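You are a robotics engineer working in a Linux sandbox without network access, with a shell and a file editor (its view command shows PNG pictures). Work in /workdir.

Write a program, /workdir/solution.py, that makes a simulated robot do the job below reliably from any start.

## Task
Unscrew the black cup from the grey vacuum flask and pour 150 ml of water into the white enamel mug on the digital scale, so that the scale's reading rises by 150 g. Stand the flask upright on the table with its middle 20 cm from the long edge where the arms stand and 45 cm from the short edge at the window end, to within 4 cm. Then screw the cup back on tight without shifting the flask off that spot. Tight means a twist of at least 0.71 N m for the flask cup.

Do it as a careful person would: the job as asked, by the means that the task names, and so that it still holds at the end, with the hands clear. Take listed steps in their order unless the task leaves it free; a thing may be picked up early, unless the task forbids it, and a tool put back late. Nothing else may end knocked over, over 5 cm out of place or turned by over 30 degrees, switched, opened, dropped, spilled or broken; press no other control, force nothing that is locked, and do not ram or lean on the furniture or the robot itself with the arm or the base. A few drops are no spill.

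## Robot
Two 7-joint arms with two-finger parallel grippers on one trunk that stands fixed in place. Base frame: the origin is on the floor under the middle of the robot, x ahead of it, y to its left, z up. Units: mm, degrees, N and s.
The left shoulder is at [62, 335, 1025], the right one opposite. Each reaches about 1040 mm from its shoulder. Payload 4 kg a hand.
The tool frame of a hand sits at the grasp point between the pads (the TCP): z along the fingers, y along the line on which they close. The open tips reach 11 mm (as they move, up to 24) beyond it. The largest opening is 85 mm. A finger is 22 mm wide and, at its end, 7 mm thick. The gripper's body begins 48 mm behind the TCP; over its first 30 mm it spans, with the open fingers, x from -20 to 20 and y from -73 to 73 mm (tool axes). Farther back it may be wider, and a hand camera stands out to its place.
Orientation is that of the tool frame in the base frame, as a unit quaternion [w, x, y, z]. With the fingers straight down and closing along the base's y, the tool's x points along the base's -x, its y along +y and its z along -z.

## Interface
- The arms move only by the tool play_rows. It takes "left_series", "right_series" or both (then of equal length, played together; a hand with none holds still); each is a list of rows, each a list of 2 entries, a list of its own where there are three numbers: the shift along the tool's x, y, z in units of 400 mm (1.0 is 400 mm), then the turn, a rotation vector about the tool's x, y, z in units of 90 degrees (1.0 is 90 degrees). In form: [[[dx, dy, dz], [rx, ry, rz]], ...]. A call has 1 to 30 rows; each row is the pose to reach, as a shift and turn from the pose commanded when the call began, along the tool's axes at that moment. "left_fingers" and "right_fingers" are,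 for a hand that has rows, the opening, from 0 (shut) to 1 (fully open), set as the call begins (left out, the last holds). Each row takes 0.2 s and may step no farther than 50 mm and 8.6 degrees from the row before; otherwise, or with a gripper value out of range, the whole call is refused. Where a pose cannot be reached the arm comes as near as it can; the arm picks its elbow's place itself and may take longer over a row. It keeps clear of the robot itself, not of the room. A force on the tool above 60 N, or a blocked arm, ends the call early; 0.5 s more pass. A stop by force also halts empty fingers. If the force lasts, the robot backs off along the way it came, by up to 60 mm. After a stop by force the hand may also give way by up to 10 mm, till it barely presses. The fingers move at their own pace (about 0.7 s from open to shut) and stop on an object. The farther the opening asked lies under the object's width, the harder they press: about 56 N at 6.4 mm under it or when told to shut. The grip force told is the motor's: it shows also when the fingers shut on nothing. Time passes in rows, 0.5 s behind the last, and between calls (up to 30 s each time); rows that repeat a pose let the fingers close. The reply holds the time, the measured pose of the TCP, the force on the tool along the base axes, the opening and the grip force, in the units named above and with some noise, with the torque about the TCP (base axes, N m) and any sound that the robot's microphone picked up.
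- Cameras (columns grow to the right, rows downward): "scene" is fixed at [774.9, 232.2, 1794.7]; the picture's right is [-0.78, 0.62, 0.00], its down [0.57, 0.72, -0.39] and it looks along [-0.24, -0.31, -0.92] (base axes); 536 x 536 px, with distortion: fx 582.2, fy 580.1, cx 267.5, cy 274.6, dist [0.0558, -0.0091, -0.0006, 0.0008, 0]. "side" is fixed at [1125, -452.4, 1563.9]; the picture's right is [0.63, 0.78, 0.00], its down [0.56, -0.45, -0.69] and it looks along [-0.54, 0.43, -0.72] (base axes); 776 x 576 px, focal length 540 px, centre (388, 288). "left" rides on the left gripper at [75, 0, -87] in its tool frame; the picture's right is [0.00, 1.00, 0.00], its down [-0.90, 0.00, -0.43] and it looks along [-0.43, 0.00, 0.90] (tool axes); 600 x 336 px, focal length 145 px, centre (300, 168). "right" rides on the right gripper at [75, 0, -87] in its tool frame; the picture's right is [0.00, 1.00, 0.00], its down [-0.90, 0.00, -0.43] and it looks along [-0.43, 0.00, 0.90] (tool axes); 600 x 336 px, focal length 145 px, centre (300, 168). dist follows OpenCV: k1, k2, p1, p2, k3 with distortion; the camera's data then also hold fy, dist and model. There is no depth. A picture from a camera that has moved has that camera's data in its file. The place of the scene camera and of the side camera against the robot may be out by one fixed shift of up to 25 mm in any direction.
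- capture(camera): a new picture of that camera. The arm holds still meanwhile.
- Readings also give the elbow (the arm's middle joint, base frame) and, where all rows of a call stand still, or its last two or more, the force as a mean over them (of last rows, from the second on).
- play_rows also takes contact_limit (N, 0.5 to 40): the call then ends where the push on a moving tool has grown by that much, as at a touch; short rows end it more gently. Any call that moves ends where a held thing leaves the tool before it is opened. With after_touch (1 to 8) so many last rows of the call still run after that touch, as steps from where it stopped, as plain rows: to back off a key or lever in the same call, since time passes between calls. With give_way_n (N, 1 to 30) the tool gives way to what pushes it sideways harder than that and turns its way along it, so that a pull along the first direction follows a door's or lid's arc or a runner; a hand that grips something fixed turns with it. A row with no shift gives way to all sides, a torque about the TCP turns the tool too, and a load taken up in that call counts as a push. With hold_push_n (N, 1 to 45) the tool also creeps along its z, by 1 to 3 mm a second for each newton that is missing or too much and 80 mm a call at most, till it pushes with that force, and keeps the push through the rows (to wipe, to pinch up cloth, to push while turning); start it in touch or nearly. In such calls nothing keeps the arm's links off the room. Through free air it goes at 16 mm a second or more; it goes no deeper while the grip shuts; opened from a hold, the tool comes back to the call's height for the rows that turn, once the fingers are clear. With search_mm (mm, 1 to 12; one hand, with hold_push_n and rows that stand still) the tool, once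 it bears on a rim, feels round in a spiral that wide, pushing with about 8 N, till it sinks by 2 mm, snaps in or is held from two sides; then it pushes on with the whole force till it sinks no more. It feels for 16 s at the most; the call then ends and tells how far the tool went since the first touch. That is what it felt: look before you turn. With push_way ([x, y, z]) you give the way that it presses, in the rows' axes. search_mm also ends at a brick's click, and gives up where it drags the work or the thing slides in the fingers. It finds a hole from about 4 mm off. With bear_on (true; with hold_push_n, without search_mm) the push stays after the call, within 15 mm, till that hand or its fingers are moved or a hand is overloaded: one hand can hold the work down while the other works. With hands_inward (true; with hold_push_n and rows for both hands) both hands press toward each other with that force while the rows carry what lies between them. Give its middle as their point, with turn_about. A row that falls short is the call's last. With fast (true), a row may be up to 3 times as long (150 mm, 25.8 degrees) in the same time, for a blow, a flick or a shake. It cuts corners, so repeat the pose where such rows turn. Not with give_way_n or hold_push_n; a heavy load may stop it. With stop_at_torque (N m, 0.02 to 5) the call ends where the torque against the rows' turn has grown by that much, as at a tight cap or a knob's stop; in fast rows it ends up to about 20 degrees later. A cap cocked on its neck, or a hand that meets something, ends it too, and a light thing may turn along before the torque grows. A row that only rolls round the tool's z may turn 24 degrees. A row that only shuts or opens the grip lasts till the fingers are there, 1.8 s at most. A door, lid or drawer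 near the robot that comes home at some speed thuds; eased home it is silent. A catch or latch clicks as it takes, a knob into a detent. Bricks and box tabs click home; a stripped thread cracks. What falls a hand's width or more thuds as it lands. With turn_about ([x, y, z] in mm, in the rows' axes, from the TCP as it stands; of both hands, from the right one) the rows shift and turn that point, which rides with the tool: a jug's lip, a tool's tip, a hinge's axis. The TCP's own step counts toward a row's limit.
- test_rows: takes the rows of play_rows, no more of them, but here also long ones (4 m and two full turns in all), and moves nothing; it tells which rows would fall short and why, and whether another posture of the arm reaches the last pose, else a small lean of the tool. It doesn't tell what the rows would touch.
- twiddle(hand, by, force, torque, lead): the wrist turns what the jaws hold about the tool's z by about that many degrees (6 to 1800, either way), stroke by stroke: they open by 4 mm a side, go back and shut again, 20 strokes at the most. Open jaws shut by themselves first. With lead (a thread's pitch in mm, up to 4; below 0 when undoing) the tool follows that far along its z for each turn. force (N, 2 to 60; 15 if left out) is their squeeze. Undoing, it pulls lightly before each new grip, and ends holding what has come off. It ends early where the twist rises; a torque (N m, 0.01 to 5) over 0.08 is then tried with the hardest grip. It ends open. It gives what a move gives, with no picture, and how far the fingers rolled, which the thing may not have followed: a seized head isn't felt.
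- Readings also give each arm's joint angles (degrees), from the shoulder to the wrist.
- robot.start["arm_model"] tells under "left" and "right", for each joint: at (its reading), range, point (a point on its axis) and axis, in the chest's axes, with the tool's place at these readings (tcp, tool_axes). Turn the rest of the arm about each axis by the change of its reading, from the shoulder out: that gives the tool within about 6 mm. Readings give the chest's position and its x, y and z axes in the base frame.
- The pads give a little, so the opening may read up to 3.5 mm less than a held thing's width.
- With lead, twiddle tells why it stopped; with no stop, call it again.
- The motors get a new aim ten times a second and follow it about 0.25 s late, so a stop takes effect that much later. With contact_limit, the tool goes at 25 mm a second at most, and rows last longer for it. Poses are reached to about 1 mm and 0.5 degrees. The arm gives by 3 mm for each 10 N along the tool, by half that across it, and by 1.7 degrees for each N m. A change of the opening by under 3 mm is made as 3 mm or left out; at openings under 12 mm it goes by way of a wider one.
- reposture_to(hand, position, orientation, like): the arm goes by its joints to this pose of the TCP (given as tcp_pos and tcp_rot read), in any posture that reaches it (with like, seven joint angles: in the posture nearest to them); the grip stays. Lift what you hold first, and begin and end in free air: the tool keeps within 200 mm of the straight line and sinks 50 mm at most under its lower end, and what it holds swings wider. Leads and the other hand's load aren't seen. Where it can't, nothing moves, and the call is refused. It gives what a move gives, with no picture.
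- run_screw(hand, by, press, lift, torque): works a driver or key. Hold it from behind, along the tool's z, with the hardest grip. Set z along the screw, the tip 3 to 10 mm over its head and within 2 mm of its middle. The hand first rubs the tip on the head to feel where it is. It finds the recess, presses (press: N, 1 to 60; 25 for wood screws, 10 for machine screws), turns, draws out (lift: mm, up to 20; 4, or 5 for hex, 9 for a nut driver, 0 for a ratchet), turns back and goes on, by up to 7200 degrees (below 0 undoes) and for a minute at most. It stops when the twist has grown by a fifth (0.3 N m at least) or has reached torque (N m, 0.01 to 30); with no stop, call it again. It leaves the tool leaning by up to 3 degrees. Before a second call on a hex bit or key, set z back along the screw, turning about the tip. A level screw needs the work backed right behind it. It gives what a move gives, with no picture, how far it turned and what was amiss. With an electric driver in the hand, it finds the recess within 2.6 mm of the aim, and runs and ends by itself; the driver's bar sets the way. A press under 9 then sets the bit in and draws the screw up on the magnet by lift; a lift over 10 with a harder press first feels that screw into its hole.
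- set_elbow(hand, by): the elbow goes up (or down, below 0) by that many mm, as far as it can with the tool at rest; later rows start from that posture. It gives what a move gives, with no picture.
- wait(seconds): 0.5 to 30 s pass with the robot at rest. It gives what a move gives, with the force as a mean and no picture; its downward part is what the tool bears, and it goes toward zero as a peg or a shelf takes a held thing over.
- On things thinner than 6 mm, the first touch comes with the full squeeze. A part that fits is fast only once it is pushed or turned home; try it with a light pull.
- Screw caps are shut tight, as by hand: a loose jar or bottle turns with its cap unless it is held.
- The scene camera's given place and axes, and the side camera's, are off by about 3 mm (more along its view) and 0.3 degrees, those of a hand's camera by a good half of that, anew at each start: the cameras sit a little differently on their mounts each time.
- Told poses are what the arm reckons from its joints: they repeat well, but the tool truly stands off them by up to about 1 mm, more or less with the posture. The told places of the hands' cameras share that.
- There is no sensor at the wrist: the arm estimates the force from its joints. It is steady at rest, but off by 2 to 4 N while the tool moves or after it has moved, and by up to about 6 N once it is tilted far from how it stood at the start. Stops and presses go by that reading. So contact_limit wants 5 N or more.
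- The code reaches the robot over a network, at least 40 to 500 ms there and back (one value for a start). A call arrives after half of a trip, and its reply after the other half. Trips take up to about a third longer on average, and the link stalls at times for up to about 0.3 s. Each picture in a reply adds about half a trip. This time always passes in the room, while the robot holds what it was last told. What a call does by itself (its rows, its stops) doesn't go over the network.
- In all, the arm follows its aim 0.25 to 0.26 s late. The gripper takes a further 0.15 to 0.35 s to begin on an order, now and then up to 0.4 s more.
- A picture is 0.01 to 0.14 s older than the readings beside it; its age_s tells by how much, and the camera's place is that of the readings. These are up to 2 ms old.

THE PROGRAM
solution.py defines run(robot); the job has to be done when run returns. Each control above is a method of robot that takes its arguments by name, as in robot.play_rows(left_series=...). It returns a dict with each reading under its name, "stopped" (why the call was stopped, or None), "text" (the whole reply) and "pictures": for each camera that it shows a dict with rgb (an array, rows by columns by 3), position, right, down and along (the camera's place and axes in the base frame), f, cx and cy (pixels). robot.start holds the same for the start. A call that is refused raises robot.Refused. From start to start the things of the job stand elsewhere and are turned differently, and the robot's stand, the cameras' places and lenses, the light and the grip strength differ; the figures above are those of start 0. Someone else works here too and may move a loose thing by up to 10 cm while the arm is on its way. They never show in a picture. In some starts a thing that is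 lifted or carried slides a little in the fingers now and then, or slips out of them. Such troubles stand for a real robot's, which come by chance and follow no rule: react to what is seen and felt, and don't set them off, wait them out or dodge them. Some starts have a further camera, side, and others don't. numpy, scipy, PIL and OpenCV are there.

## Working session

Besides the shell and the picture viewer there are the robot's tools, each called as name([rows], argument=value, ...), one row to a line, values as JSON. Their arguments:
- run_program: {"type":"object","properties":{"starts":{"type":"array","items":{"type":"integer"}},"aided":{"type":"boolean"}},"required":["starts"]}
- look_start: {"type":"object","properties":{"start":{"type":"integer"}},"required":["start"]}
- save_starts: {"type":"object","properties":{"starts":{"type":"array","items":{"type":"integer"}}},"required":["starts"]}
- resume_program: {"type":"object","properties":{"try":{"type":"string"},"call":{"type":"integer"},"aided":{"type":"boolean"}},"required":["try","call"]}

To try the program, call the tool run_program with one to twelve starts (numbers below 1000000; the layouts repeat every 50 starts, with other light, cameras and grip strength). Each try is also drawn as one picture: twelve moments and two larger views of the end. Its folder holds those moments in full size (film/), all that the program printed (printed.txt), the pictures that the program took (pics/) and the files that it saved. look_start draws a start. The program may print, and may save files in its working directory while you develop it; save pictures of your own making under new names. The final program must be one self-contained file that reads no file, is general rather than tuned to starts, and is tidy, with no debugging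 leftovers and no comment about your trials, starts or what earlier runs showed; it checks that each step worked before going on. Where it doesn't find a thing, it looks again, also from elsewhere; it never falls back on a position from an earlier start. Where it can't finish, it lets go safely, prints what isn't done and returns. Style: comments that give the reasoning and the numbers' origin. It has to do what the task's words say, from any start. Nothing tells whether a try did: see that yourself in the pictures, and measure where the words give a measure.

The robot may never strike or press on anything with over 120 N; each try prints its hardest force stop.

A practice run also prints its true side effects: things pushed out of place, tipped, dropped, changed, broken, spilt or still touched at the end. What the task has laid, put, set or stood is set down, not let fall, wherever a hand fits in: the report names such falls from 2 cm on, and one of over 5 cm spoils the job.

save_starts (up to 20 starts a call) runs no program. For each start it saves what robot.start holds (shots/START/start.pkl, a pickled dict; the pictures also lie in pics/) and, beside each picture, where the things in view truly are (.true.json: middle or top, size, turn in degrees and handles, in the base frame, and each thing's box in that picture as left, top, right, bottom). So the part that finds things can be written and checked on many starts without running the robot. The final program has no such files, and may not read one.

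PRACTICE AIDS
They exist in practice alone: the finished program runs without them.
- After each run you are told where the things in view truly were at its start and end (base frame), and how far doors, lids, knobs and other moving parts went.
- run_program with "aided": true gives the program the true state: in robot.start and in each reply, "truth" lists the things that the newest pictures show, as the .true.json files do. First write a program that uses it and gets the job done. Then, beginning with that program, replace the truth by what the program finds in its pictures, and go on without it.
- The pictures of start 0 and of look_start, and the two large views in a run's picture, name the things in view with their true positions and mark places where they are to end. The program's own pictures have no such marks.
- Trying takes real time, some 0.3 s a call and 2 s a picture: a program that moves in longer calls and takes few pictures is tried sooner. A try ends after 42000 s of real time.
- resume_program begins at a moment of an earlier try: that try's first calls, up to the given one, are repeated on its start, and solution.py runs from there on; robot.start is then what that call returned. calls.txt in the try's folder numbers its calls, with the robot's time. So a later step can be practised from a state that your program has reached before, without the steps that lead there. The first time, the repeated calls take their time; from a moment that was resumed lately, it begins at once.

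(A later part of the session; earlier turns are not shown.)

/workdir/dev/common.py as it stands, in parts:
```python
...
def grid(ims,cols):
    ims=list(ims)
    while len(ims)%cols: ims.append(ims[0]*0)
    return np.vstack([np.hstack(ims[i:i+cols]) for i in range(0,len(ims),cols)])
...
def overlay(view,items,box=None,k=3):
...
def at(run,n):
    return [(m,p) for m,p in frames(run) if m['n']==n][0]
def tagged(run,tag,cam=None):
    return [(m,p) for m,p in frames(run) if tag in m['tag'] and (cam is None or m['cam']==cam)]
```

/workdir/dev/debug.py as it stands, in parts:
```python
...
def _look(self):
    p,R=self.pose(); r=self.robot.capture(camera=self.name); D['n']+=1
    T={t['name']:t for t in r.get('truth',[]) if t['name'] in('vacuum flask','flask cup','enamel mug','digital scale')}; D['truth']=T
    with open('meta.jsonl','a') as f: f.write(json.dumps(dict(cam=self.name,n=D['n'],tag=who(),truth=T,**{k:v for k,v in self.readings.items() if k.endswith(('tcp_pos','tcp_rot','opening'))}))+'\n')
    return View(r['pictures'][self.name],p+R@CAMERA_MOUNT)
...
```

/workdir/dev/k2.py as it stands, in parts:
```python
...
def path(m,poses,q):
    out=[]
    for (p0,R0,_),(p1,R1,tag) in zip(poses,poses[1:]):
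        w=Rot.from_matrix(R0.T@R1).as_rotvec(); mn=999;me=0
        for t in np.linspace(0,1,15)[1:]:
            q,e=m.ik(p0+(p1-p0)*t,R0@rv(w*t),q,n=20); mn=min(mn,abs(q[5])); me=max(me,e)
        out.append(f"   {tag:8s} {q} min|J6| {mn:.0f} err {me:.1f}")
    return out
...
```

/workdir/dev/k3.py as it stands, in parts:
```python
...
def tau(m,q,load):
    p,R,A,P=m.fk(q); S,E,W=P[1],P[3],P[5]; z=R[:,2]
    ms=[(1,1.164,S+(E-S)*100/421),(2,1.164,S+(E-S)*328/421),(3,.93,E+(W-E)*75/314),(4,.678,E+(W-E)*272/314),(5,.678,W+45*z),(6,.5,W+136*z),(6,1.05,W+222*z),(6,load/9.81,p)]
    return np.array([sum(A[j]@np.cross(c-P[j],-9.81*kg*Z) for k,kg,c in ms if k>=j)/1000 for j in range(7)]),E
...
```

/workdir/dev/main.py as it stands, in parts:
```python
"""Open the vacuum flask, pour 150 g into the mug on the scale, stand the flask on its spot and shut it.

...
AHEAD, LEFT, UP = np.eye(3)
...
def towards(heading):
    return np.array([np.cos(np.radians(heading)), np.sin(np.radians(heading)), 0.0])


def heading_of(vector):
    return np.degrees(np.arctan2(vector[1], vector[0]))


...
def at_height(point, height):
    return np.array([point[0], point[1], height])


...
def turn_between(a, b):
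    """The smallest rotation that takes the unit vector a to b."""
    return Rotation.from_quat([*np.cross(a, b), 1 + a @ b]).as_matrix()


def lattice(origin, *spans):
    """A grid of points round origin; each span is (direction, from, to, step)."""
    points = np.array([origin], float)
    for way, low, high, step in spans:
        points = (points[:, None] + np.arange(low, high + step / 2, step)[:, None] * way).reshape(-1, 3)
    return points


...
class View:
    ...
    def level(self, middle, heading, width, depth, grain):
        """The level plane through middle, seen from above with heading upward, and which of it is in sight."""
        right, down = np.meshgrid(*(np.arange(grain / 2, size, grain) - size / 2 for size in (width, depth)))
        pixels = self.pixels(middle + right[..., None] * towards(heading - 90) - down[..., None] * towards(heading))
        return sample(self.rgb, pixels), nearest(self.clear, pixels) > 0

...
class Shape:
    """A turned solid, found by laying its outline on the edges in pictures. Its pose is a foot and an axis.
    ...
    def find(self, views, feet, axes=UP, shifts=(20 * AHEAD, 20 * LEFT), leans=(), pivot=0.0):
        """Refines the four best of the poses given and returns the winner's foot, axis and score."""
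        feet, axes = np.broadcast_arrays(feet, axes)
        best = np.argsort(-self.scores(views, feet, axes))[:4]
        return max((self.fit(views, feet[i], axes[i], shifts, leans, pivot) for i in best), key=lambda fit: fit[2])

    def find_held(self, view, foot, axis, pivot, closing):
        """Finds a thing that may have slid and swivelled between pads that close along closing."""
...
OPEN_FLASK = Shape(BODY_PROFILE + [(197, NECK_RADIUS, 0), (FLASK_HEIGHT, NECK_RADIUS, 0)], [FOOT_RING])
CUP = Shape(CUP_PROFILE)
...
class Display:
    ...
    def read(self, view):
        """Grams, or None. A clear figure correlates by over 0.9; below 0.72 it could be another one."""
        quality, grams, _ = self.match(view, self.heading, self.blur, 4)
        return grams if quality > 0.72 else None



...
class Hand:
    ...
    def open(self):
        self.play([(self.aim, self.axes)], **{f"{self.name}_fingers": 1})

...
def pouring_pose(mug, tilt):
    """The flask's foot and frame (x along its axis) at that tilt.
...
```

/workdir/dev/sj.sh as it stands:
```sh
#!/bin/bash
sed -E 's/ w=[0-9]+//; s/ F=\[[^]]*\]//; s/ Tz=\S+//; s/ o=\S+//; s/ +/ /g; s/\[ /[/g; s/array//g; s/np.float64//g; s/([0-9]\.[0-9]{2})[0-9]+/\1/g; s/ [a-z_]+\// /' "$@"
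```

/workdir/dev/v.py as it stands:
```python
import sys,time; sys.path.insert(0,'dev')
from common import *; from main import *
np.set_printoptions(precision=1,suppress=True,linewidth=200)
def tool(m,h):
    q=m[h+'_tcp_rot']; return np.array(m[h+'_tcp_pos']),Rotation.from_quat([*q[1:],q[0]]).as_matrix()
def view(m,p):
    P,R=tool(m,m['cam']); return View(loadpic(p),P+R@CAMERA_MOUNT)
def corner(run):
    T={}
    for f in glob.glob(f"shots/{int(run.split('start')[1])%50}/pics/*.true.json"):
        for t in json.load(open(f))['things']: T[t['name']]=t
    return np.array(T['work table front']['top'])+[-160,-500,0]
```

View /workdir/dev/z.png

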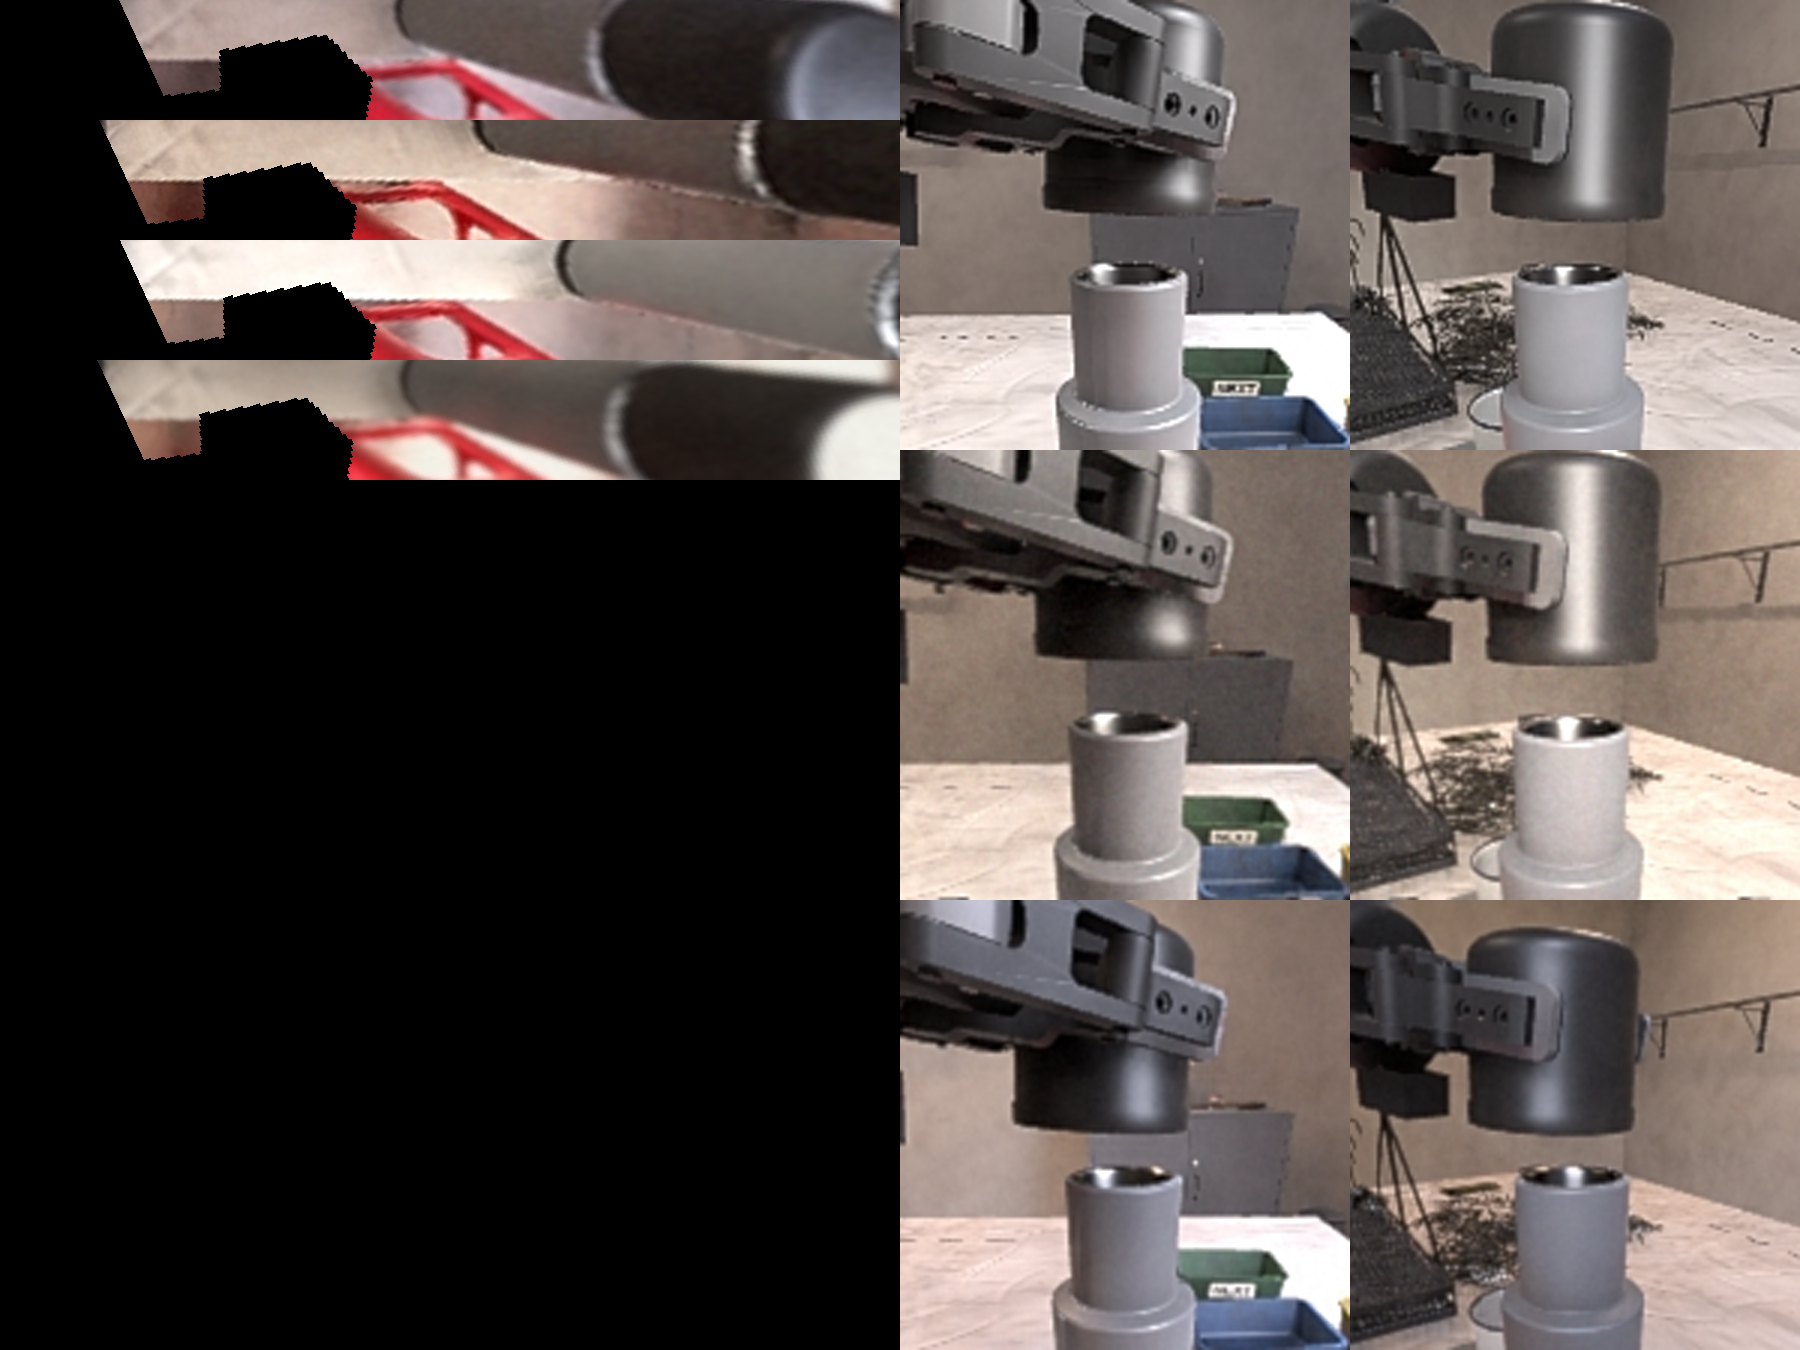

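```bash
cd /workdir; cat runs/011*/printed.txt | cut -c1-150 | tail -16; cat dev/k3.py | head -30; for s in 0 17 9; do echo $s; awk '/WEIGH/{c++} c>=1' runs/013_start$s/log.txt | grep " R " | grep -v "repo" | grep -v " tilt_to" | awk 'NR<=8 || (NR>=33 && NR<=43)' | dev/sj.sh | sed -E 's/ t=\S+//; s/ dp=\[[^]]*\]//' | cut -c1-110; done
```

```text
el50 51.0 [27.1, 71.1, -10.5, 79.2, -41.7, -73.4, 27.4] [417.0, -154.0, 1162.0] [ 0.4 -0.1  0.1] -8.4 ['right hand out of reach, approached as far as 
el-50 52.7 [13.7, 77.7, -36.9, 78.5, -26.0, -84.4, 43.6] [459.9, -239.1, 1118.1] [ 0.5 -0.5 -0.1] -8.4 []
el50 54.5 [27.1, 71.1, -10.6, 79.1, -41.8, -73.4, 27.4] [416.1, -153.9, 1162.0] [0.4 0.  0.3] -8.1 []
rp5 56.0 [36.3, 70.3, 6.0, 79.7, -49.7, -65.2, 18.7] [381.9, -100.1, 1166.2] [-0.2  0.3  0.2] -9.2 []
rp20 57.5 [44.0, 71.5, 20.0, 80.1, -55.7, -57.2, 11.8] [351.8, -56.1, 1156.0] [ 0.  -0.6 -0.2] -7.1 []
down 59.7 [62.9, 85.9, 60.6, 81.0, -70.2, -28.5, -8.8] [258.9, 40.1, 1050.1] [-0.1 -0.1  0. ] -7.6 []
p0 61.3 [56.0, 87.6, 60.7, 66.0, -83.5, -25.7, 8.1] [303.2, 14.0, 1037.0] [-0.46 -1.03  0.3 ] -7.3 []
p52 64.7 [54.0, 88.3, 55.0, 57.1, -93.8, -30.1, 74.6] [313.9, 5.0, 1032.1] [-0.27 -0.32  0.08] -7.3 []
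down 65.6 [53.7, 88.4, 54.3, 56.3, -94.9, -31.1, 76.6] [315.1, 4.0, 1031.1] [-0.07 -0.22  0.28] -8.8 []
p60 67.0 [52.7, 89.2, 52.0, 52.9, -96.1, -32.9, 87.5] [321.0, 0.1, 1026.0] [ 0.18 -0.1   0.89] -9.0 []
p72 68.2 [53.2, 89.1, 53.1, 54.4, -95.6, -32.0, 97.9] [319.1, 1.8, 1026.1] [-0.42 -0.11 -0.53] -10.8 []
p84 69.4 [53.1, 87.5, 52.2, 55.1, -94.3, -32.1, 110.2] [319.1, 2.2, 1037.9] [-0.15  0.14  0.4 ] -8.3 []
p96 70.6 [53.0, 85.0, 50.6, 55.2, -94.1, -32.1, 125.0] [319.0, -0.0, 1056.0] [-0.2  -0.63 -0.64] -8.8 []
p104 72.0 [53.1, 83.9, 51.0, 54.3, -96.1, -31.8, 136.2] [318.3, 0.0, 1064.8] [ 0.65 -0.73 -0.01] -9.1 []
out15 73.4 [50.6, 84.4, 49.3, 50.0, -97.6, -32.5, 140.1] [332.0, -11.0, 1061.0] [-0.35 -0.43 -0.11] -10.1 []
out30 75.5 [47.7, 85.4, 46.9, 44.7, -99.4, -33.3, 145.2] [348.0, -24.0, 1054.2] [-0.35 -0.33 -5.21] -7.7 []
import sys,re; sys.path.insert(0,'dev')
from common import *; from kin import *
np.set_printoptions(precision=1,suppress=True,linewidth=200)
exec(open('dev/e5.py').read().split('def run')[0])
d,T=load(0); Z=np.array([0,0,1.]); m=Model(d,'right'); ml=Model(d,'left')
def tau(m,q,load):
    p,R,A,P=m.fk(q); S,E,W=P[1],P[3],P[5]; z=R[:,2]
    ms=[(1,1.164,S+(E-S)*100/421),(2,1.164,S+(E-S)*328/421),(3,.93,E+(W-E)*75/314),(4,.678,E+(W-E)*272/314),(5,.678,W+45*z),(6,.5,W+136*z),(6,1.05,W+222*z),(6,load/9.81,p)]
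    return np.array([sum(A[j]@np.cross(c-P[j],-9.81*kg*Z) for k,kg,c in ms if k>=j)/1000 for j in range(7)]),E
if __name__=='__main__':
    for s in (11,62,24,25,8,30,66,84):
        o=[]
        for l in open(f'runs/010_start{s}/log.txt'):
            if l.startswith(('J lift','J az5')):
                q=eval(re.search(r'\[.*?\]',l)[0]); o.append(f"{tau(m,q,8)[0][1]:.1f}:{l.split()[-2]}")
        print(s,*o)
    print(tau(m,[-11.7, 100.4, -75.4, 27.1, -32.4, 32.6, 117.5],4))
    C=np.array([700,-500.]); M=C+[218,605]
    for name,(p,R) in [(f'pour{az}',pour_pose(M,85,az)) for az in (5,-15,-35,-55)]+[(f'goal{az}',(np.r_[C+[200,450],895],side_axes(az))) for az in (45,25,5)]+[('far',(np.array([990,-30,895]),side_axes(25)))]:
        print(name,p)
        for pref in (-75,-60,-40,0,40,60):
            q,e=m.ik(p,R,[20,50,0,70,0,-30,0],pref=pref,n=150); t,E=tau(m,q,8); print('   ',q.round(),f'{e:.0f}',t[1:4],E.round())
0
 82 hang_over R play p=[701.3 -128.8 883.3] az=45 J=[-28 75 -37 106 58 -58 16] e=1138
 84 hang_over R play p=[701.2 -128.1 883.9] az=-10 J=[2 86 -55 106 -11 -113 52] e=1060
 94 pour R set_ p=[702.6 -125.7 881.7] dp= az=-10 J=[77 89 63 108 -55 -34 -37] e=1029 by=-164.0
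 95 hang_over R play p=[702.1 -125.6 885.7] az=-10 J=[77 89 63 108 -55 -34 -37] e=1030
 97 hang_over R play p=[785.3 -103.4 886.4] az=-10 J=[70 91 68 92 -62 -25 -27] e=1011
100 pour R play p=[783.9 -105.1 885. ] az=-10 J=[70 91 68 92 -62 -26 -28] e=1011
101 tilt_to R play p=[796.1 -37.1 879.2] az=-10 J=[74 114 102 80 -68 10 -3] e=846
103 pour R set_ p=[796.1 -36.7 879.2] dp= az=-10 J=[74 104 86 80 55 7 -113] e=919 by=178.89 !! right hand out 
152 tilt_to R play p=[794.4 -47.4 867.3] az=-10 J=[74 106 87 82 58 5 -109] e=901
158 tilt_to R play p=[795.9 -37.6 878.5] az=-10 J=[74 103 85 80 59 8 -116] e=924
160 tilt_to R play p=[784.1 -103.9 885.8] az=-10 J=[74 112 96 92 28 -8 -140] e=859
162 hang_over R play p=[784.1 -103.8 884.4] az=-10 J=[74 113 96 92 28 -8 -141] e=857
164 hang_over R play p=[782.3 -99.6 884.9] az=-0 J=[70 99 77 99 -30 -32 -68] e=954
166 stand_flask R play p=[783. -99.4 863.6] az=-0 J=[70 102 77 97 -33 -31 -67] e=933
167 stand_flask R play p=[783.2 -99.4 863.8] az=-0 J=[70 102 77 97 -33 -31 -67] e=934 right_fingers=1
168 stand_on_spot R play p=[722.3 -99.4 861.5] az=-0 J=[78 101 73 107 -34 -35 -68] e=935
169 sight R play p=[662.4 -99.5 970. ] az=-0 J=[84 86 77 122 -20 -39 -69] e=1050
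171 stand_on_spot R set_ p=[662.4 -99.3 970.7] dp= az=-0 J=[49 53 15 121 -40 -76 -5] e=1277 by=349.79 !! right
174 sight R play p=[666.6 -99.8 969.3] az=0 J=[49 53 16 120 -39 -76 -5] e=1276
17
 76 hang_over R play p=[819. -77.9 883.8] az=45 J=[-16 78 -36 81 60 -49 0] e=1117
 78 hang_over R play p=[818.7 -77.5 884. ] az=-10 J=[11 81 -44 80 -22 -88 48] e=1094
 86 pour R set_ p=[821.4 -78.4 886.3] dp= az=-10 J=[65 89 64 82 -72 -26 -12] e=1028 by=-130.0
 87 hang_over R play p=[821.6 -78.6 885.7] az=-10 J=[65 89 64 82 -72 -26 -12] e=1027
 89 hang_over R play p=[884.8 -52.7 885.4] az=-10 J=[57 90 62 64 -91 -25 13] e=1023
 92 pour R play p=[884.7 -52.7 885.6] az=-10 J=[57 90 62 64 -91 -25 13] e=1023
 93 tilt_to R play p=[896.9 14.5 878.4] az=-10 J=[52 88 47 46 -100 -36 83] e=1032
 95 pour R set_ p=[897. 14.5 878.3] dp= az=-10 J=[52 89 48 46 -102 -36 83] e=1030 by=-6.90
144 tilt_to R play p=[894.2 4.1 867.3] az=-10 J=[53 90 52 49 -103 -34 89] e=1019
150 tilt_to R play p=[896.6 15. 877.6] az=-10 J=[52 90 51 46 -105 -35 84] e=1024
152 tilt_to R play p=[884.4 -51.7 884.2] az=-10 J=[58 92 68 63 -99 -22 16] e=1002
154 hang_over R play p=[883.7 -52.3 884.5] az=-10 J=[58 92 68 64 -99 -22 16] e=1002
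156 hang_over R play p=[900.1 -51.2 884.8] az=-0 J=[56 92 69 69 -52 -24 -30] e=1002
158 stand_flask R play p=[901.2 -51.5 864.3] az=-0 J=[55 95 69 67 -56 -24 -28] e=984
159 stand_flask R play p=[901.3 -51.5 864.5] az=-0 J=[55 95 69 67 -56 -24 -28] e=984 right_fingers=1
160 stand_on_spot R play p=[840.3 -51.4 861. ] az=0 J=[62 92 65 81 -50 -31 -34] e=1002
161 sight R play p=[780.1 -50.7 969.4] az=-0 J=[70 78 66 97 -36 -33 -39] e=1110
163 stand_on_spot R set_ p=[780.3 -50.5 970.1] dp= az=-0 J=[44 58 15 96 -41 -61 7] e=1245 by=289.79 !! right h
166 sight R play p=[783.3 -51.7 969.9] az=-0 J=[43 58 15 96 -40 -61 7] e=1245
9
 70 hang_over R play p=[774.3 -179.6 885.5] az=45 J=[-28 75 -33 90 69 -55 -3] e=1138
 72 hang_over R play p=[774.2 -179.7 885.5] az=-10 J=[-2 80 -46 99 -12 -98 45] e=1100
 81 pour R set_ p=[772.8 -177.1 879.9] dp= az=-10 J=[65 90 64 102 -44 -37 -45] e=1020 by=-156.09
 82 hang_over R play p=[771.9 -176.9 886.2] az=-10 J=[65 89 64 102 -43 -37 -45] e=1028
 84 hang_over R play p=[835.9 -152.9 886.7] az=-10 J=[61 92 69 88 -51 -27 -37] e=1005
 87 pour R play p=[837.1 -155.6 886. ] az=-10 J=[61 92 69 88 -51 -27 -37] e=1005
 88 tilt_to R play p=[849. -87.4 878.6] az=-10 J=[66 108 94 77 -52 -1 -11] e=889
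 90 pour R set_ p=[849.1 -87.8 879.1] dp= az=-10 J=[61 90 64 77 -74 -25 36] e=1017 by=136.20
139 tilt_to R play p=[847.4 -97.7 868. ] az=-10 J=[62 92 66 78 -73 -24 42] e=1002
145 tilt_to R play p=[848.5 -86.6 878.4] az=-10 J=[61 90 64 76 -76 -25 38] e=1017
147 tilt_to R play p=[837.1 -153.7 885.3] az=-10 J=[53 80 49 87 -52 -42 -17] e=1091
149 hang_over R play p=[837.2 -153.9 885.3] az=-10 J=[53 80 49 87 -52 -42 -17] e=1091
151 hang_over R play p=[852.5 -150.5 884.8] az=0 J=[48 80 48 89 -32 -51 -31] e=1097
153 stand_flask R play p=[852.9 -150.3 866.8] az=0 J=[47 82 47 88 -34 -52 -30] e=1080
154 stand_flask R play p=[852.7 -150.5 866.8] az=0 J=[47 82 47 88 -34 -52 -30] e=1080 right_fingers=1
155 stand_on_spot R play p=[793. -150. 861.2] az=0 J=[52 80 45 99 -34 -59 -33] e=1091
156 sight R play p=[732.4 -150.1 969.9] az=0 J=[59 65 49 116 -27 -59 -33] e=1201
158 stand_on_spot R set_ p=[732.7 -149.9 969.9] dp= az=0 J=[36 54 13 115 -28 -74 -4] e=1273 by=199.20 !! right
161 sight R play p=[733.8 -149.9 970.1] az=0 J=[36 54 14 114 -28 -74 -4] e=1272
```

```bash
cd /workdir; cat > dev/k5.py <<'E'
import sys; sys.path.insert(0,'dev')
from k3 import *
import main
print(m.rng.T)
for q in ([53.1, 83.9, 51.0, 54.3, -96.1, -31.8, 136.2],[50.6, 84.4, 49.3, 50.0, -97.6, -32.5, 140.1],[47.7, 85.4, 46.9, 44.7, -99.4, -33.3, 145.2],[52,88,47,46,-100,-36,83]): print(tau(m,q,8)[0])
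for M in ([918,121],[918,21],[868,71],[818,121],[818,21]):
    for th in (50,85):
        f,R=main.pouring_pose(np.array(M),th); p=f+115*R[:,0]; o=[]
        for pref in (0,20,35,50,65,80):
            q,e=m.ik(p,R,[30,70,pref/2,70,-50,-50,60],pref=pref,n=120); t,E=tau(m,q,8); o.append(f'{pref}: z{E[2]:.0f} t{abs(t[1]):.1f},{abs(t[2]):.0f} J6 {q[5]:.0f} |')
        print(M,th,*o)
E
python3 dev/k5.py; for r in runs/013*; do grep -E "hang_over R" $r/log.txt | head -4 | sed -E 's/.*F=\[ *\S+ +\S+ +(\S+) *\].*/\1/' | tr '\n' ' '; echo -n '| '; done
```

```text
[[-175. -126. -175.    2. -175. -117. -175.]
 [ 175.  126.  175.  145.  175.  117.  175.]]
[  0.   34.1 -12.1   7.4  -1.6   4.9  -0. ]
[  0.   35.  -11.4   8.   -1.8   4.6  -0. ]
[  0.   36.  -10.5   8.8  -2.    4.3  -0. ]
[  0.   35.3 -10.8   8.   -2.1   4.5  -0. ]
[918, 121] 50 0: z1072 t37.1,3 J6 -58 | 20: z1065 t36.4,7 J6 -49 | 35: z1049 t35.7,9 J6 -42 | 50: z1024 t34.9,11 J6 -35 | 65: z990 t34.2,13 J6 -28 | 80: z952 t33.6,14 J6 -23 |
[918, 121] 85 0: z1096 t36.7,3 J6 -58 | 20: z1089 t35.9,7 J6 -49 | 35: z1071 t35.1,10 J6 -42 | 50: z1042 t34.2,12 J6 -34 | 65: z1005 t33.4,14 J6 -26 | 80: z962 t32.7,14 J6 -19 |
[918, 21] 50 0: z1118 t35.4,3 J6 -61 | 20: z1108 t34.5,7 J6 -51 | 35: z1086 t33.5,10 J6 -43 | 50: z1051 t32.4,13 J6 -34 | 65: z1004 t31.3,15 J6 -24 | 80: z950 t30.4,16 J6 -13 |
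[918, 21] 85 0: z1136 t35.0,3 J6 -61 | 20: z1127 t34.1,7 J6 -51 | 35: z1104 t33.1,10 J6 -43 | 50: z1067 t31.9,13 J6 -34 | 65: z1018 t30.7,15 J6 -24 | 80: z960 t29.8,16 J6 -13 |
[868, 71] 50 0: z1128 t34.3,3 J6 -66 | 20: z1118 t33.3,8 J6 -55 | 35: z1095 t32.2,11 J6 -46 | 50: z1057 t30.9,13 J6 -35 | 65: z1007 t29.7,15 J6 -24 | 80: z948 t28.7,16 J6 -13 |
[868, 71] 85 0: z1147 t33.9,3 J6 -66 | 20: z1136 t32.8,8 J6 -55 | 35: z1112 t31.6,11 J6 -46 | 50: z1073 t30.3,14 J6 -35 | 65: z1020 t29.1,16 J6 -24 | 80: z958 t28.0,17 J6 -12 |
[818, 121] 50 0: z1133 t33.5,4 J6 -70 | 20: z1122 t32.4,8 J6 -58 | 35: z1098 t31.2,11 J6 -48 | 50: z1060 t29.8,14 J6 -37 | 65: z1008 t28.5,16 J6 -26 | 80: z950 t27.6,16 J6 -16 |
[818, 121] 85 0: z1152 t33.0,4 J6 -70 | 20: z1141 t31.8,8 J6 -58 | 35: z1116 t30.6,11 J6 -48 | 50: z1076 t29.2,14 J6 -37 | 65: z1022 t27.8,16 J6 -25 | 80: z959 t26.8,17 J6 -14 |
[818, 21] 50 0: z1162 t31.6,3 J6 -73 | 20: z1150 t30.4,8 J6 -62 | 35: z1122 t29.0,11 J6 -51 | 50: z1076 t27.4,14 J6 -40 | 65: z1012 t25.8,16 J6 -27 | 80: z936 t24.5,17 J6 -13 |
[818, 21] 85 0: z1178 t31.2,3 J6 -74 | 20: z1166 t29.9,8 J6 -62 | 35: z1138 t28.5,11 J6 -52 | 50: z1092 t26.9,14 J6 -41 | 65: z1026 t25.3,16 J6 -28 | 80: z949 t24.0,17 J6 -15 |
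6.3 6.1 -4.9 -4.3 | -7.4 -8.2 2.8 -7.5 | 3.4 -7.1 -7.3 -7.1 | -9.6 -8.6 -9.5 -6.9 | 0.1 -10.2 -9.1 -10.5 | -8.8 -6.9 -8.2 -8.1 | -8.1 -4.9 -6.2 -2.9 | -9.5 -8.1 -9.2 -6. | -8.3 -9.4 1.1 -9.1 | -9.3 -8.1 -10. -10.8 | 
```

```bash
cd /workdir; cat > dev/k5.py <<'E'
import sys; sys.path.insert(0,'dev')
from k3 import *
import main
for M,ths in (([918,121],(0,25,50,85)),([818,21],(85,))):
  for az in (-10,-20,-30):
    main.POUR_HEADING=az
    for th in ths:
        f,R=main.pouring_pose(np.array(M),th); p=f+115*R[:,0]; o=[]
        for pref in (0,35,50,65,80):
            q,e=m.ik(p,R,[30,70,pref/2,70,-50,-50,60],pref=pref,n=120); t,E=tau(m,q,8); o.append(f'z{E[2]:.0f} t{abs(t[1]):.1f} {q[5]:.0f} |')
        print(M,az,th,f'J4 {q[3]:.0f} e{e:.0f}',*o)
E
python3 dev/k5.py
```

```text
[918, 121] -10 0 J4 63 e0 z1120 t35.6 -61 | z1090 t33.7 -42 | z1056 t32.6 -33 | z1012 t31.6 -23 | z960 t30.8 -14 |
[918, 121] -10 25 J4 57 e0 z1107 t36.3 -59 | z1080 t34.7 -42 | z1050 t33.7 -33 | z1010 t32.8 -25 | z965 t32.1 -17 |
[918, 121] -10 50 J4 47 e0 z1072 t37.1 -58 | z1049 t35.7 -42 | z1024 t34.9 -35 | z990 t34.2 -28 | z952 t33.6 -23 |
[918, 121] -10 85 J4 53 e0 z1096 t36.7 -58 | z1071 t35.1 -42 | z1042 t34.2 -34 | z1005 t33.4 -26 | z962 t32.7 -19 |
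[918, 121] -20 0 J4 56 e0 z1103 t35.3 -67 | z1076 t33.5 -49 | z1046 t32.5 -41 | z1006 t31.5 -33 | z961 t30.8 -28 |
[918, 121] -20 25 J4 47 e0 z1081 t36.3 -66 | z1059 t34.8 -50 | z1034 t34.0 -44 | z1001 t33.3 -38 | z964 t32.7 -35 |
[918, 121] -20 50 J4 33 e0 z1030 t37.2 -65 | z1016 t36.2 -54 | z998 t35.7 -49 | z976 t35.2 -46 | z951 t34.9 -44 |
[918, 121] -20 85 J4 41 e0 z1064 t36.7 -65 | z1045 t35.4 -51 | z1023 t34.7 -46 | z994 t34.1 -41 | z961 t33.6 -38 |
[918, 121] -30 0 J4 43 e0 z1066 t35.4 -75 | z1046 t34.0 -61 | z1023 t33.3 -56 | z994 t32.6 -51 | z960 t32.1 -49 |
[918, 121] -30 25 J4 26 e0 z1023 t36.6 -74 | z1011 t35.7 -66 | z998 t35.3 -63 | z980 t35.0 -60 | z960 t34.7 -59 |
[918, 121] -30 50 J4 4 e169 z893 t35.4 -73 | z908 t35.2 -79 | z918 t35.3 -80 | z933 t35.7 -80 | z938 t35.7 -81 |
[918, 121] -30 85 J4 13 e0 z979 t37.0 -74 | z976 t36.6 -70 | z970 t36.4 -69 | z962 t36.3 -68 | z953 t36.1 -67 |
[818, 21] -10 85 J4 91 e0 z1178 t31.2 -74 | z1138 t28.5 -52 | z1092 t26.9 -41 | z1026 t25.3 -28 | z949 t24.0 -15 |
[818, 21] -20 85 J4 85 e0 z1168 t31.0 -76 | z1130 t28.3 -51 | z1086 t26.7 -39 | z1025 t25.2 -26 | z958 t24.1 -14 |
[818, 21] -30 85 J4 75 e0 z1148 t31.4 -80 | z1113 t28.8 -57 | z1074 t27.4 -46 | z1021 t26.1 -37 | z959 t25.1 -31 |
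```

```bash
cd /workdir; cat > dev/t7.py <<'E'
import sys; sys.path.insert(0,'dev')
from v import *
NECK=Shape([(190,38,None),(197,27.5,0),(253,27.5,0)])
RIM=Shape([(0,37.3,1),(8,37,1),(18,36.3,None),(58,33.6,None)])
ims=[];E=[]
for r in sorted(glob.glob('runs/01[23]*')):
    F=tagged(r,'put_cup_on/sight')
    for a,b in zip(F[::2],F[1::2]):
        V=[view(*a),view(*b)]; T=b[0]['truth']; P,R=tool(b[0],'left'); fw=towards(heading_of(R[:,2]))
        tf=np.array(T['vacuum flask']['centre']); tc=np.array(T['flask cup']['centre'])
        rims=lattice(P-30*UP,(UP,-30,8,2),(fw,-16,16,2),(R[:,1],-2,2,2))
        c0,a0,s0=CUP.find(V,rims,UP,8*np.eye(3),(.1*fw,.01*R[:,1]),30)
        f0,_,_=OPEN_FLASK.find(V,at_height(tf,750)[None]+[[1,1,0]])
        c1,a1,s1=CUP.find_held(V[1],P-30*UP,UP,30,R[:,1])
        c2,_,s2=RIM.find(V,lattice(c1,(R[:,1],-4,4,2)),a1,8*np.eye(3))
        f1,_,s3=NECK.find(V,f0[None],UP,8*np.eye(3))
        e0=(c0+33*a0-f0-tc+tf)[:2]; e1=(c2+33*a1-f1-tc+tf)[:2]; E.append([*e0,*e1])
        print(r[5:],e0,e1,f"lean {np.degrees(np.arccos(a0[2])):.1f} {np.degrees(np.arccos(a1[2])):.1f} {T['flask cup']['tilt']}",f'{s1:.2f} {s2:.2f} {s3:.2f}',(c2+33*a1-tc),(f1-tf+126.5*UP))
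        if len(ims)<8 and len(E)%3==2: ims+=[overlay(v,[(RIM,c2,a1),(NECK,f1,UP)],box=(255,70,90,120),k=5) for v in V]
E=np.array(E); print(E.mean(0),E.std(0)); cv2.imwrite('dev/z.png',grid(ims,4))
for r in sorted(glob.glob('runs/01[23]*')):
    C=corner(r); v=view(*at(r,7)); plane,seen=v.level(C+[-7,500,0],0,700,90,3)
    light=np.log(np.maximum(plane[...,1:].mean(2),20)); step=np.minimum(light[:-8],light[3:-5])-np.maximum(light[5:-3],light[8:]); seen=seen[:-8]&seen[8:]
    sc=(np.tanh(np.maximum(step,0)/.25)*seen).sum(1)/(seen.sum(1)+30); k=sc.argmax(); s2=sc.copy(); s2[max(k-2,0):k+3]=0
    print(f'{-7+45-3*(k+4.5):.0f}:{sc[k]:.2f}/{s2.max():.2f}',end=' ')
E
python3 dev/t7.py
```

```text
012_start0 [-0.3  1.4] [0.1 0.8] lean 5.3 5.9 6 0.59 0.58 0.49 [-0.6  1.7 -1.6] [-0.7  1.  -0.9]
012_start1 [-0.9 -0.8] [-0.2 -0.4] lean 0.3 0.4 0 0.57 0.59 0.48 [-0.9 -1.6  2.9] [-0.7 -1.2  0.5]
012_start11 [-0.4  1.1] [0.1 1.4] lean 1.2 0.6 1 0.58 0.57 0.47 [-0.2  1.   1.6] [-0.3 -0.4  1.4]
012_start24 [0.2 1.5] [0.2 1.5] lean 1.9 1.9 1 0.60 0.54 0.45 [-0.9  1.6 -1.2] [-1.1  0.1 -0.3]
012_start24 [-0.6  1.7] [0.1 1.2] lean 0.4 0.2 1 0.41 0.58 0.48 [-1.3  0.9 -1.7] [-1.4 -0.4 -1.1]
012_start24 [-0.7  0.7] [0.1 1.3] lean 0.3 0.2 1 0.60 0.51 0.45 [-0.8  2.  -1.8] [-0.9  0.8 -1. ]
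012_start24 [-0.9  0.9] [1.2 1.7] lean 1.3 1.5 2 0.57 0.53 0.49 [ 0.2  2.1 -1.5] [-0.9  0.4 -1.1]
013_start0 [1.2 0.3] [ 0.9 -0.4] lean 3.2 3.7 3 0.62 0.60 0.42 [-0.2  0.6 -2. ] [-1.1  1.  -2.1]
013_start0 [0.8 1.2] [0.9 0.5] lean 0.1 0.5 0 0.61 0.59 0.45 [-0.5  1.1 -2.2] [-1.4  0.6 -2.4]
013_start12 [0.2 0.6] [0.4 0.3] lean 4.5 5.0 4 0.62 0.60 0.40 [ 0.6 -1.9 -0.3] [ 0.2 -2.2 -0.5]
013_start14 [-0.6  1.2] [-0.2  0.8] lean 3.1 3.0 3 0.66 0.51 0.42 [ 0.6 -1.9 -0.1] [ 0.7 -2.7 -0.1]
013_start14 [-0.6  1.4] [0. 1.] lean 2.7 2.8 3 0.63 0.47 0.40 [ 1.  -1.5 -0.6] [ 0.9 -2.5  0. ]
013_start14 [0.3 1.6] [0.5 1. ] lean 0.3 0.6 1 0.63 0.48 0.44 [ 1.5 -1.5 -0.3] [ 1.  -2.5 -0.3]
013_start14 [-0.3  1.5] [-0.   1.6] lean 0.5 0.6 1 0.63 0.48 0.47 [ 0.9 -1.1 -1. ] [ 0.9 -2.8 -0.5]
013_start17 [0.5 0.5] [0.9 0.3] lean 0.8 0.2 1 0.66 0.59 0.43 [-0.3 -1.   1.9] [-1.1 -1.3  1.9]
013_start2 [1.7 0. ] [ 1.9 -0.1] lean 3.0 3.5 2 0.66 0.57 0.43 [ 1.6 -0.7  1.6] [-0.3 -0.6  1.9]
013_start3 [0.7 0.4] [ 0.2 -0.2] lean 0.5 0.9 0 0.59 0.50 0.43 [ 0.6 -1.3  0.5] [ 0.4 -1.2 -0.7]
013_start7 [0.1 1.5] [0.2 1.3] lean 1.1 0.6 1 0.66 0.53 0.47 [-1.   1.4  2.8] [-1.3  0.1  3.3]
013_start9 [0.1 0.9] [0.5 0.7] lean 1.0 1.5 1 0.64 0.59 0.40 [0.2 0.9 0.7] [-0.3  0.2  1.2]
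013_start9 [-0.2  1. ] [-0.1  0.7] lean 0.2 0.5 1 0.66 0.57 0.47 [-0.5  1.   1.4] [-0.5  0.4  1.3]
[0.  0.9 0.4 0.8] [0.7 0.6 0.5 0.6]
-2:0.29/0.12 0:0.44/0.13 0:0.78/0.14 0:0.82/0.13 -2:0.25/0.10 -2:0.75/0.09 0:0.21/0.12 0:0.82/0.11 0:0.75/0.10 0:0.32/0.11 0:0.81/0.10 0:0.40/0.11 0:0.72/0.10 4:0.73/0.11 
```

View /workdir/dev/z.png

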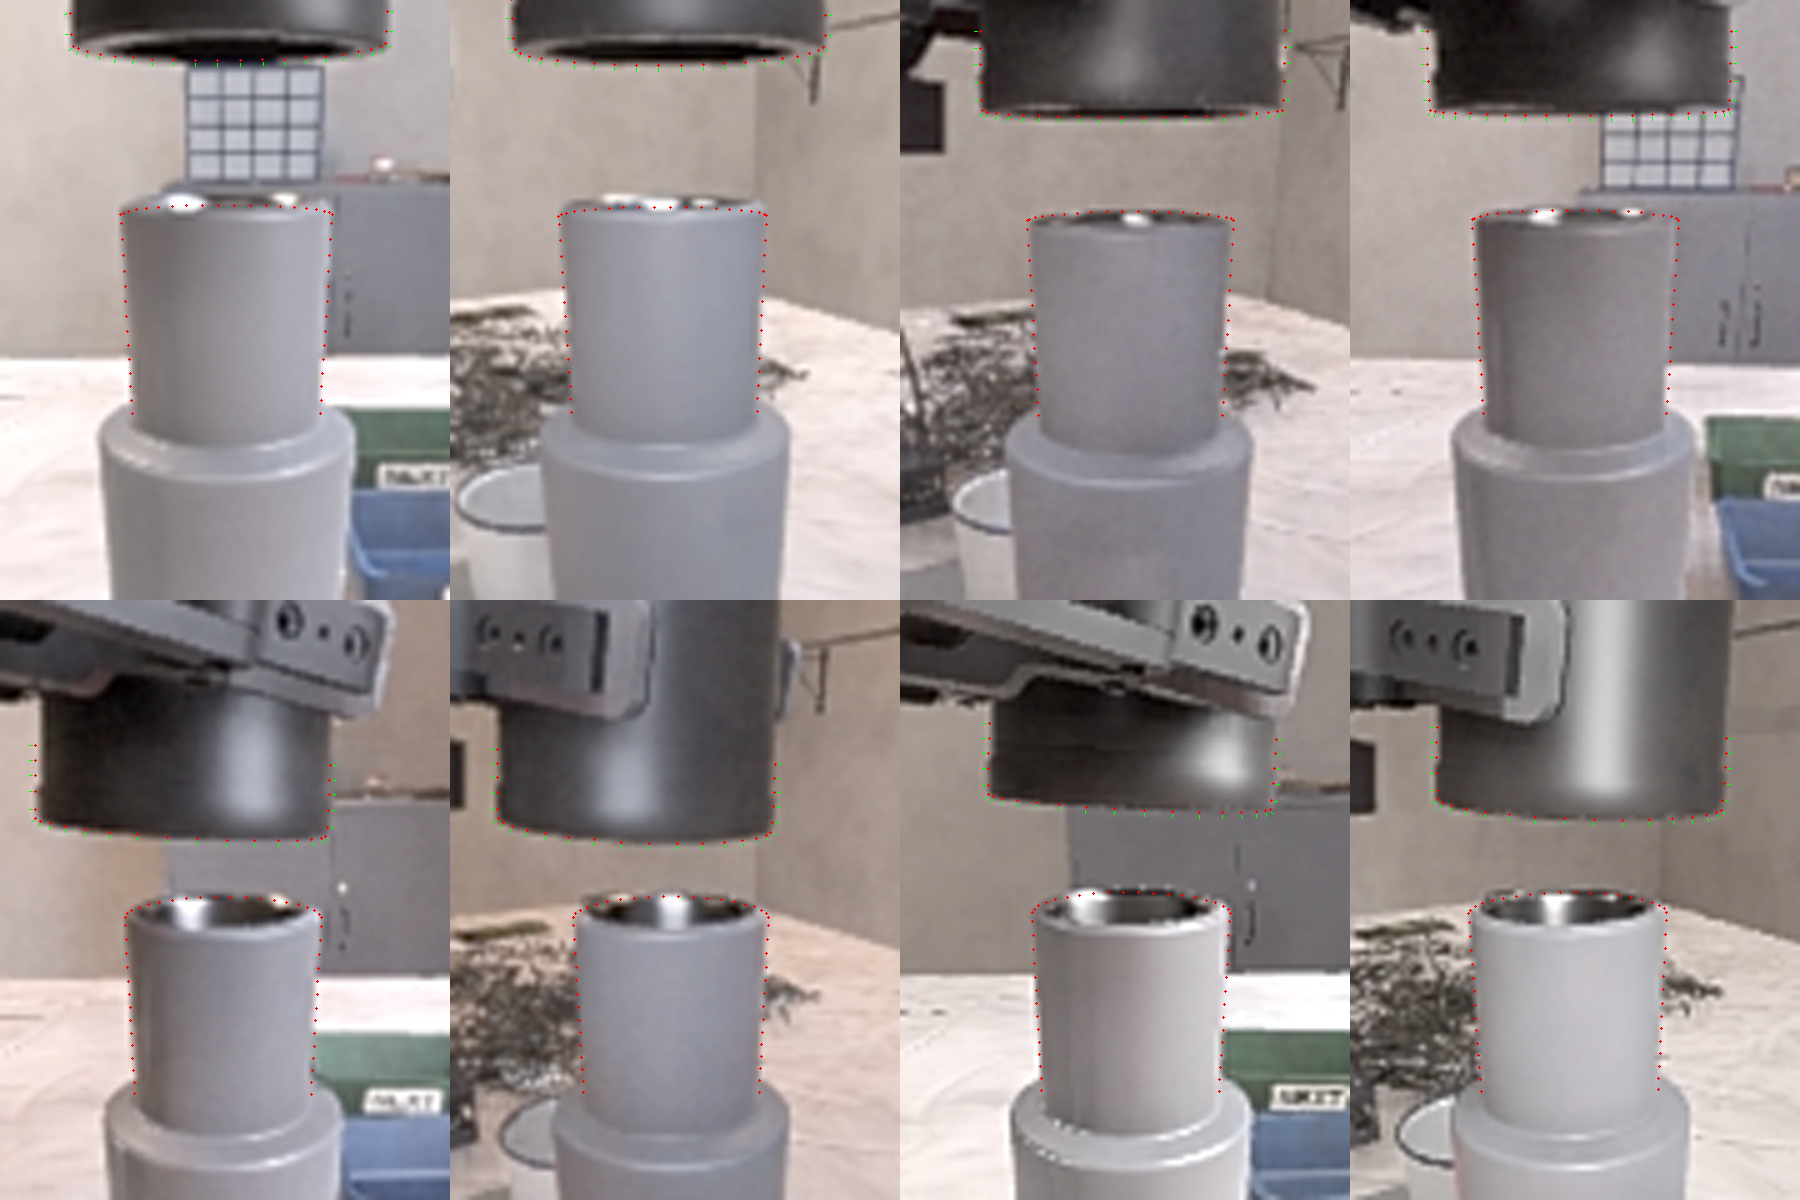

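```bash
cd /workdir; sed -i 's/RIM=Shape.*/RIM=Shape([(0,36.8,1),(8,36.7,1),(18,35.5,None),(58,33.6,None)])/' dev/t7.py; python3 - <<'E'
s=open('dev/t7.py').read()
s=s[:s.index("        print(r[5:]")]+'''        L=open(r+'/log.txt').read(); n=b[0]['n']
        import re
        g=lambda k:[np.array(x.split(),float) for x in re.search(rf'(?m)^ *{n+k} t=.* p=\\[(.*?)\\] dp=\\[(.*?)\\]',L).groups()]
        (p1,d1),(p2,d2)=g(1),g(2); U=turn_between(a0,UP)
        off=p1+U@(tc-33*a1-P)-tf; est=p1+U@(c2-P)-f1
        print(r[5:],'true',off[:2],'est',est[:2],f'{np.hypot(*est[:2]):.1f} rim z {off[2]+126:.0f} lag {d2[2]-d1[2]:.1f}',(p2-p1)[:2],d1)
E=np.array(E); print(E.mean(0),E.std(0))
'''
exec(s)
E
```

```text
012_start0 true [ 0.7 -1.7] est [ 0.5 -1.3] 1.4 rim z 263 lag -0.4 [0.3 0.4] [0.5 0.1 0.7]
012_start1 true [-0.1 -1.3] est [-0.3 -1.7] 1.7 rim z 259 lag -1.0 [1.  1.1] [-0.9 -0.7  1.3]
012_start11 true [ 0.3 -2.2] est [ 0.1 -1. ] 1.0 rim z 260 lag -0.6 [ 0.3 -0.1] [-0.2 -0.   1.7]
012_start24 true [-0.7 -1.8] est [-0.9 -1.1] 1.4 rim z 263 lag 8.6 [ 0.2 -0.8] [-0.3  0.3 -0.3]
012_start24 true [-0.7 -2.4] est [-1.1 -1.3] 1.7 rim z 263 lag 8.0 [0.  0.1] [-0.5 -0.5 -0.9]
012_start24 true [ 1.4 -0.9] est [ 1.3 -0.2] 1.3 rim z 263 lag 9.7 [-0.5  0.4] [ 0.5 -0.3 -0.5]
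012_start24 true [ 0.6 -1.3] est [0.7 0.1] 0.7 rim z 263 lag -0.1 [0.2 0.3] [-0.3 -0.4 -0.8]
013_start0 true [-1.4 -1.2] est [-0.8 -2.1] 2.2 rim z 263 lag 8.4 [-0.5  0. ] [-0.7 -1.3  0.3]
013_start0 true [-0.5 -0.8] est [ 0.  -0.7] 0.7 rim z 263 lag 0.0 [-0.4 -0.1] [-0.4 -1.5  0.1]
013_start12 true [-0.2 -0.7] est [-0.1 -0.7] 0.7 rim z 263 lag -0.7 [0.6 0.7] [-1.6 -0.2  3. ]
013_start14 true [ 1.3 -0.2] est [0.9 0.6] 1.1 rim z 261 lag 0.2 [-0.7 -0.7] [ 1.7  1.2 -1.4]
013_start14 true [ 0.6 -1.9] est [ 0.5 -0.7] 0.9 rim z 262 lag 9.3 [0.  0.1] [ 1.  -0.3 -1.1]
013_start14 true [-0.5 -1.2] est [-0.3 -0.4] 0.5 rim z 262 lag 9.2 [-0.3 -0.2] [ 0.9  0.7 -0.6]
013_start14 true [ 0.8 -0.8] est [0.4 0.3] 0.5 rim z 263 lag 0.0 [0.1 0. ] [ 1.4  0.7 -0.7]
013_start17 true [-0.7 -0.4] est [-0.3 -0.4] 0.5 rim z 259 lag 0.1 [-0.2  0.7] [-0.2 -1.2 -0.9]
013_start2 true [-1.6  1.1] est [-0.2  0.6] 0.6 rim z 261 lag -1.0 [ 0.2 -0.2] [0.5 0.9 1.5]
013_start3 true [-0.8 -1.3] est [-0.8 -1.3] 1.5 rim z 260 lag -0.1 [0.  0.5] [-0.2 -0.4  1.4]
013_start7 true [-0.3 -1. ] est [-0.3 -0.1] 0.3 rim z 258 lag 0.1 [ 0.1 -0.2] [ 0.6  0.5 -0.4]
013_start9 true [-0.1 -1.7] est [ 0.1 -1.3] 1.3 rim z 260 lag 11.3 [ 0.2 -0.4] [0.8 1.5 2.7]
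013_start9 true [ 0.6 -0.5] est [ 0.1 -0.2] 0.3 rim z 260 lag -0.1 [-0.2 -0.3] [0.9 1.2 3.2]
[0.  0.9 0.  0.5] [0.7 0.6 0.4 0.6]
```

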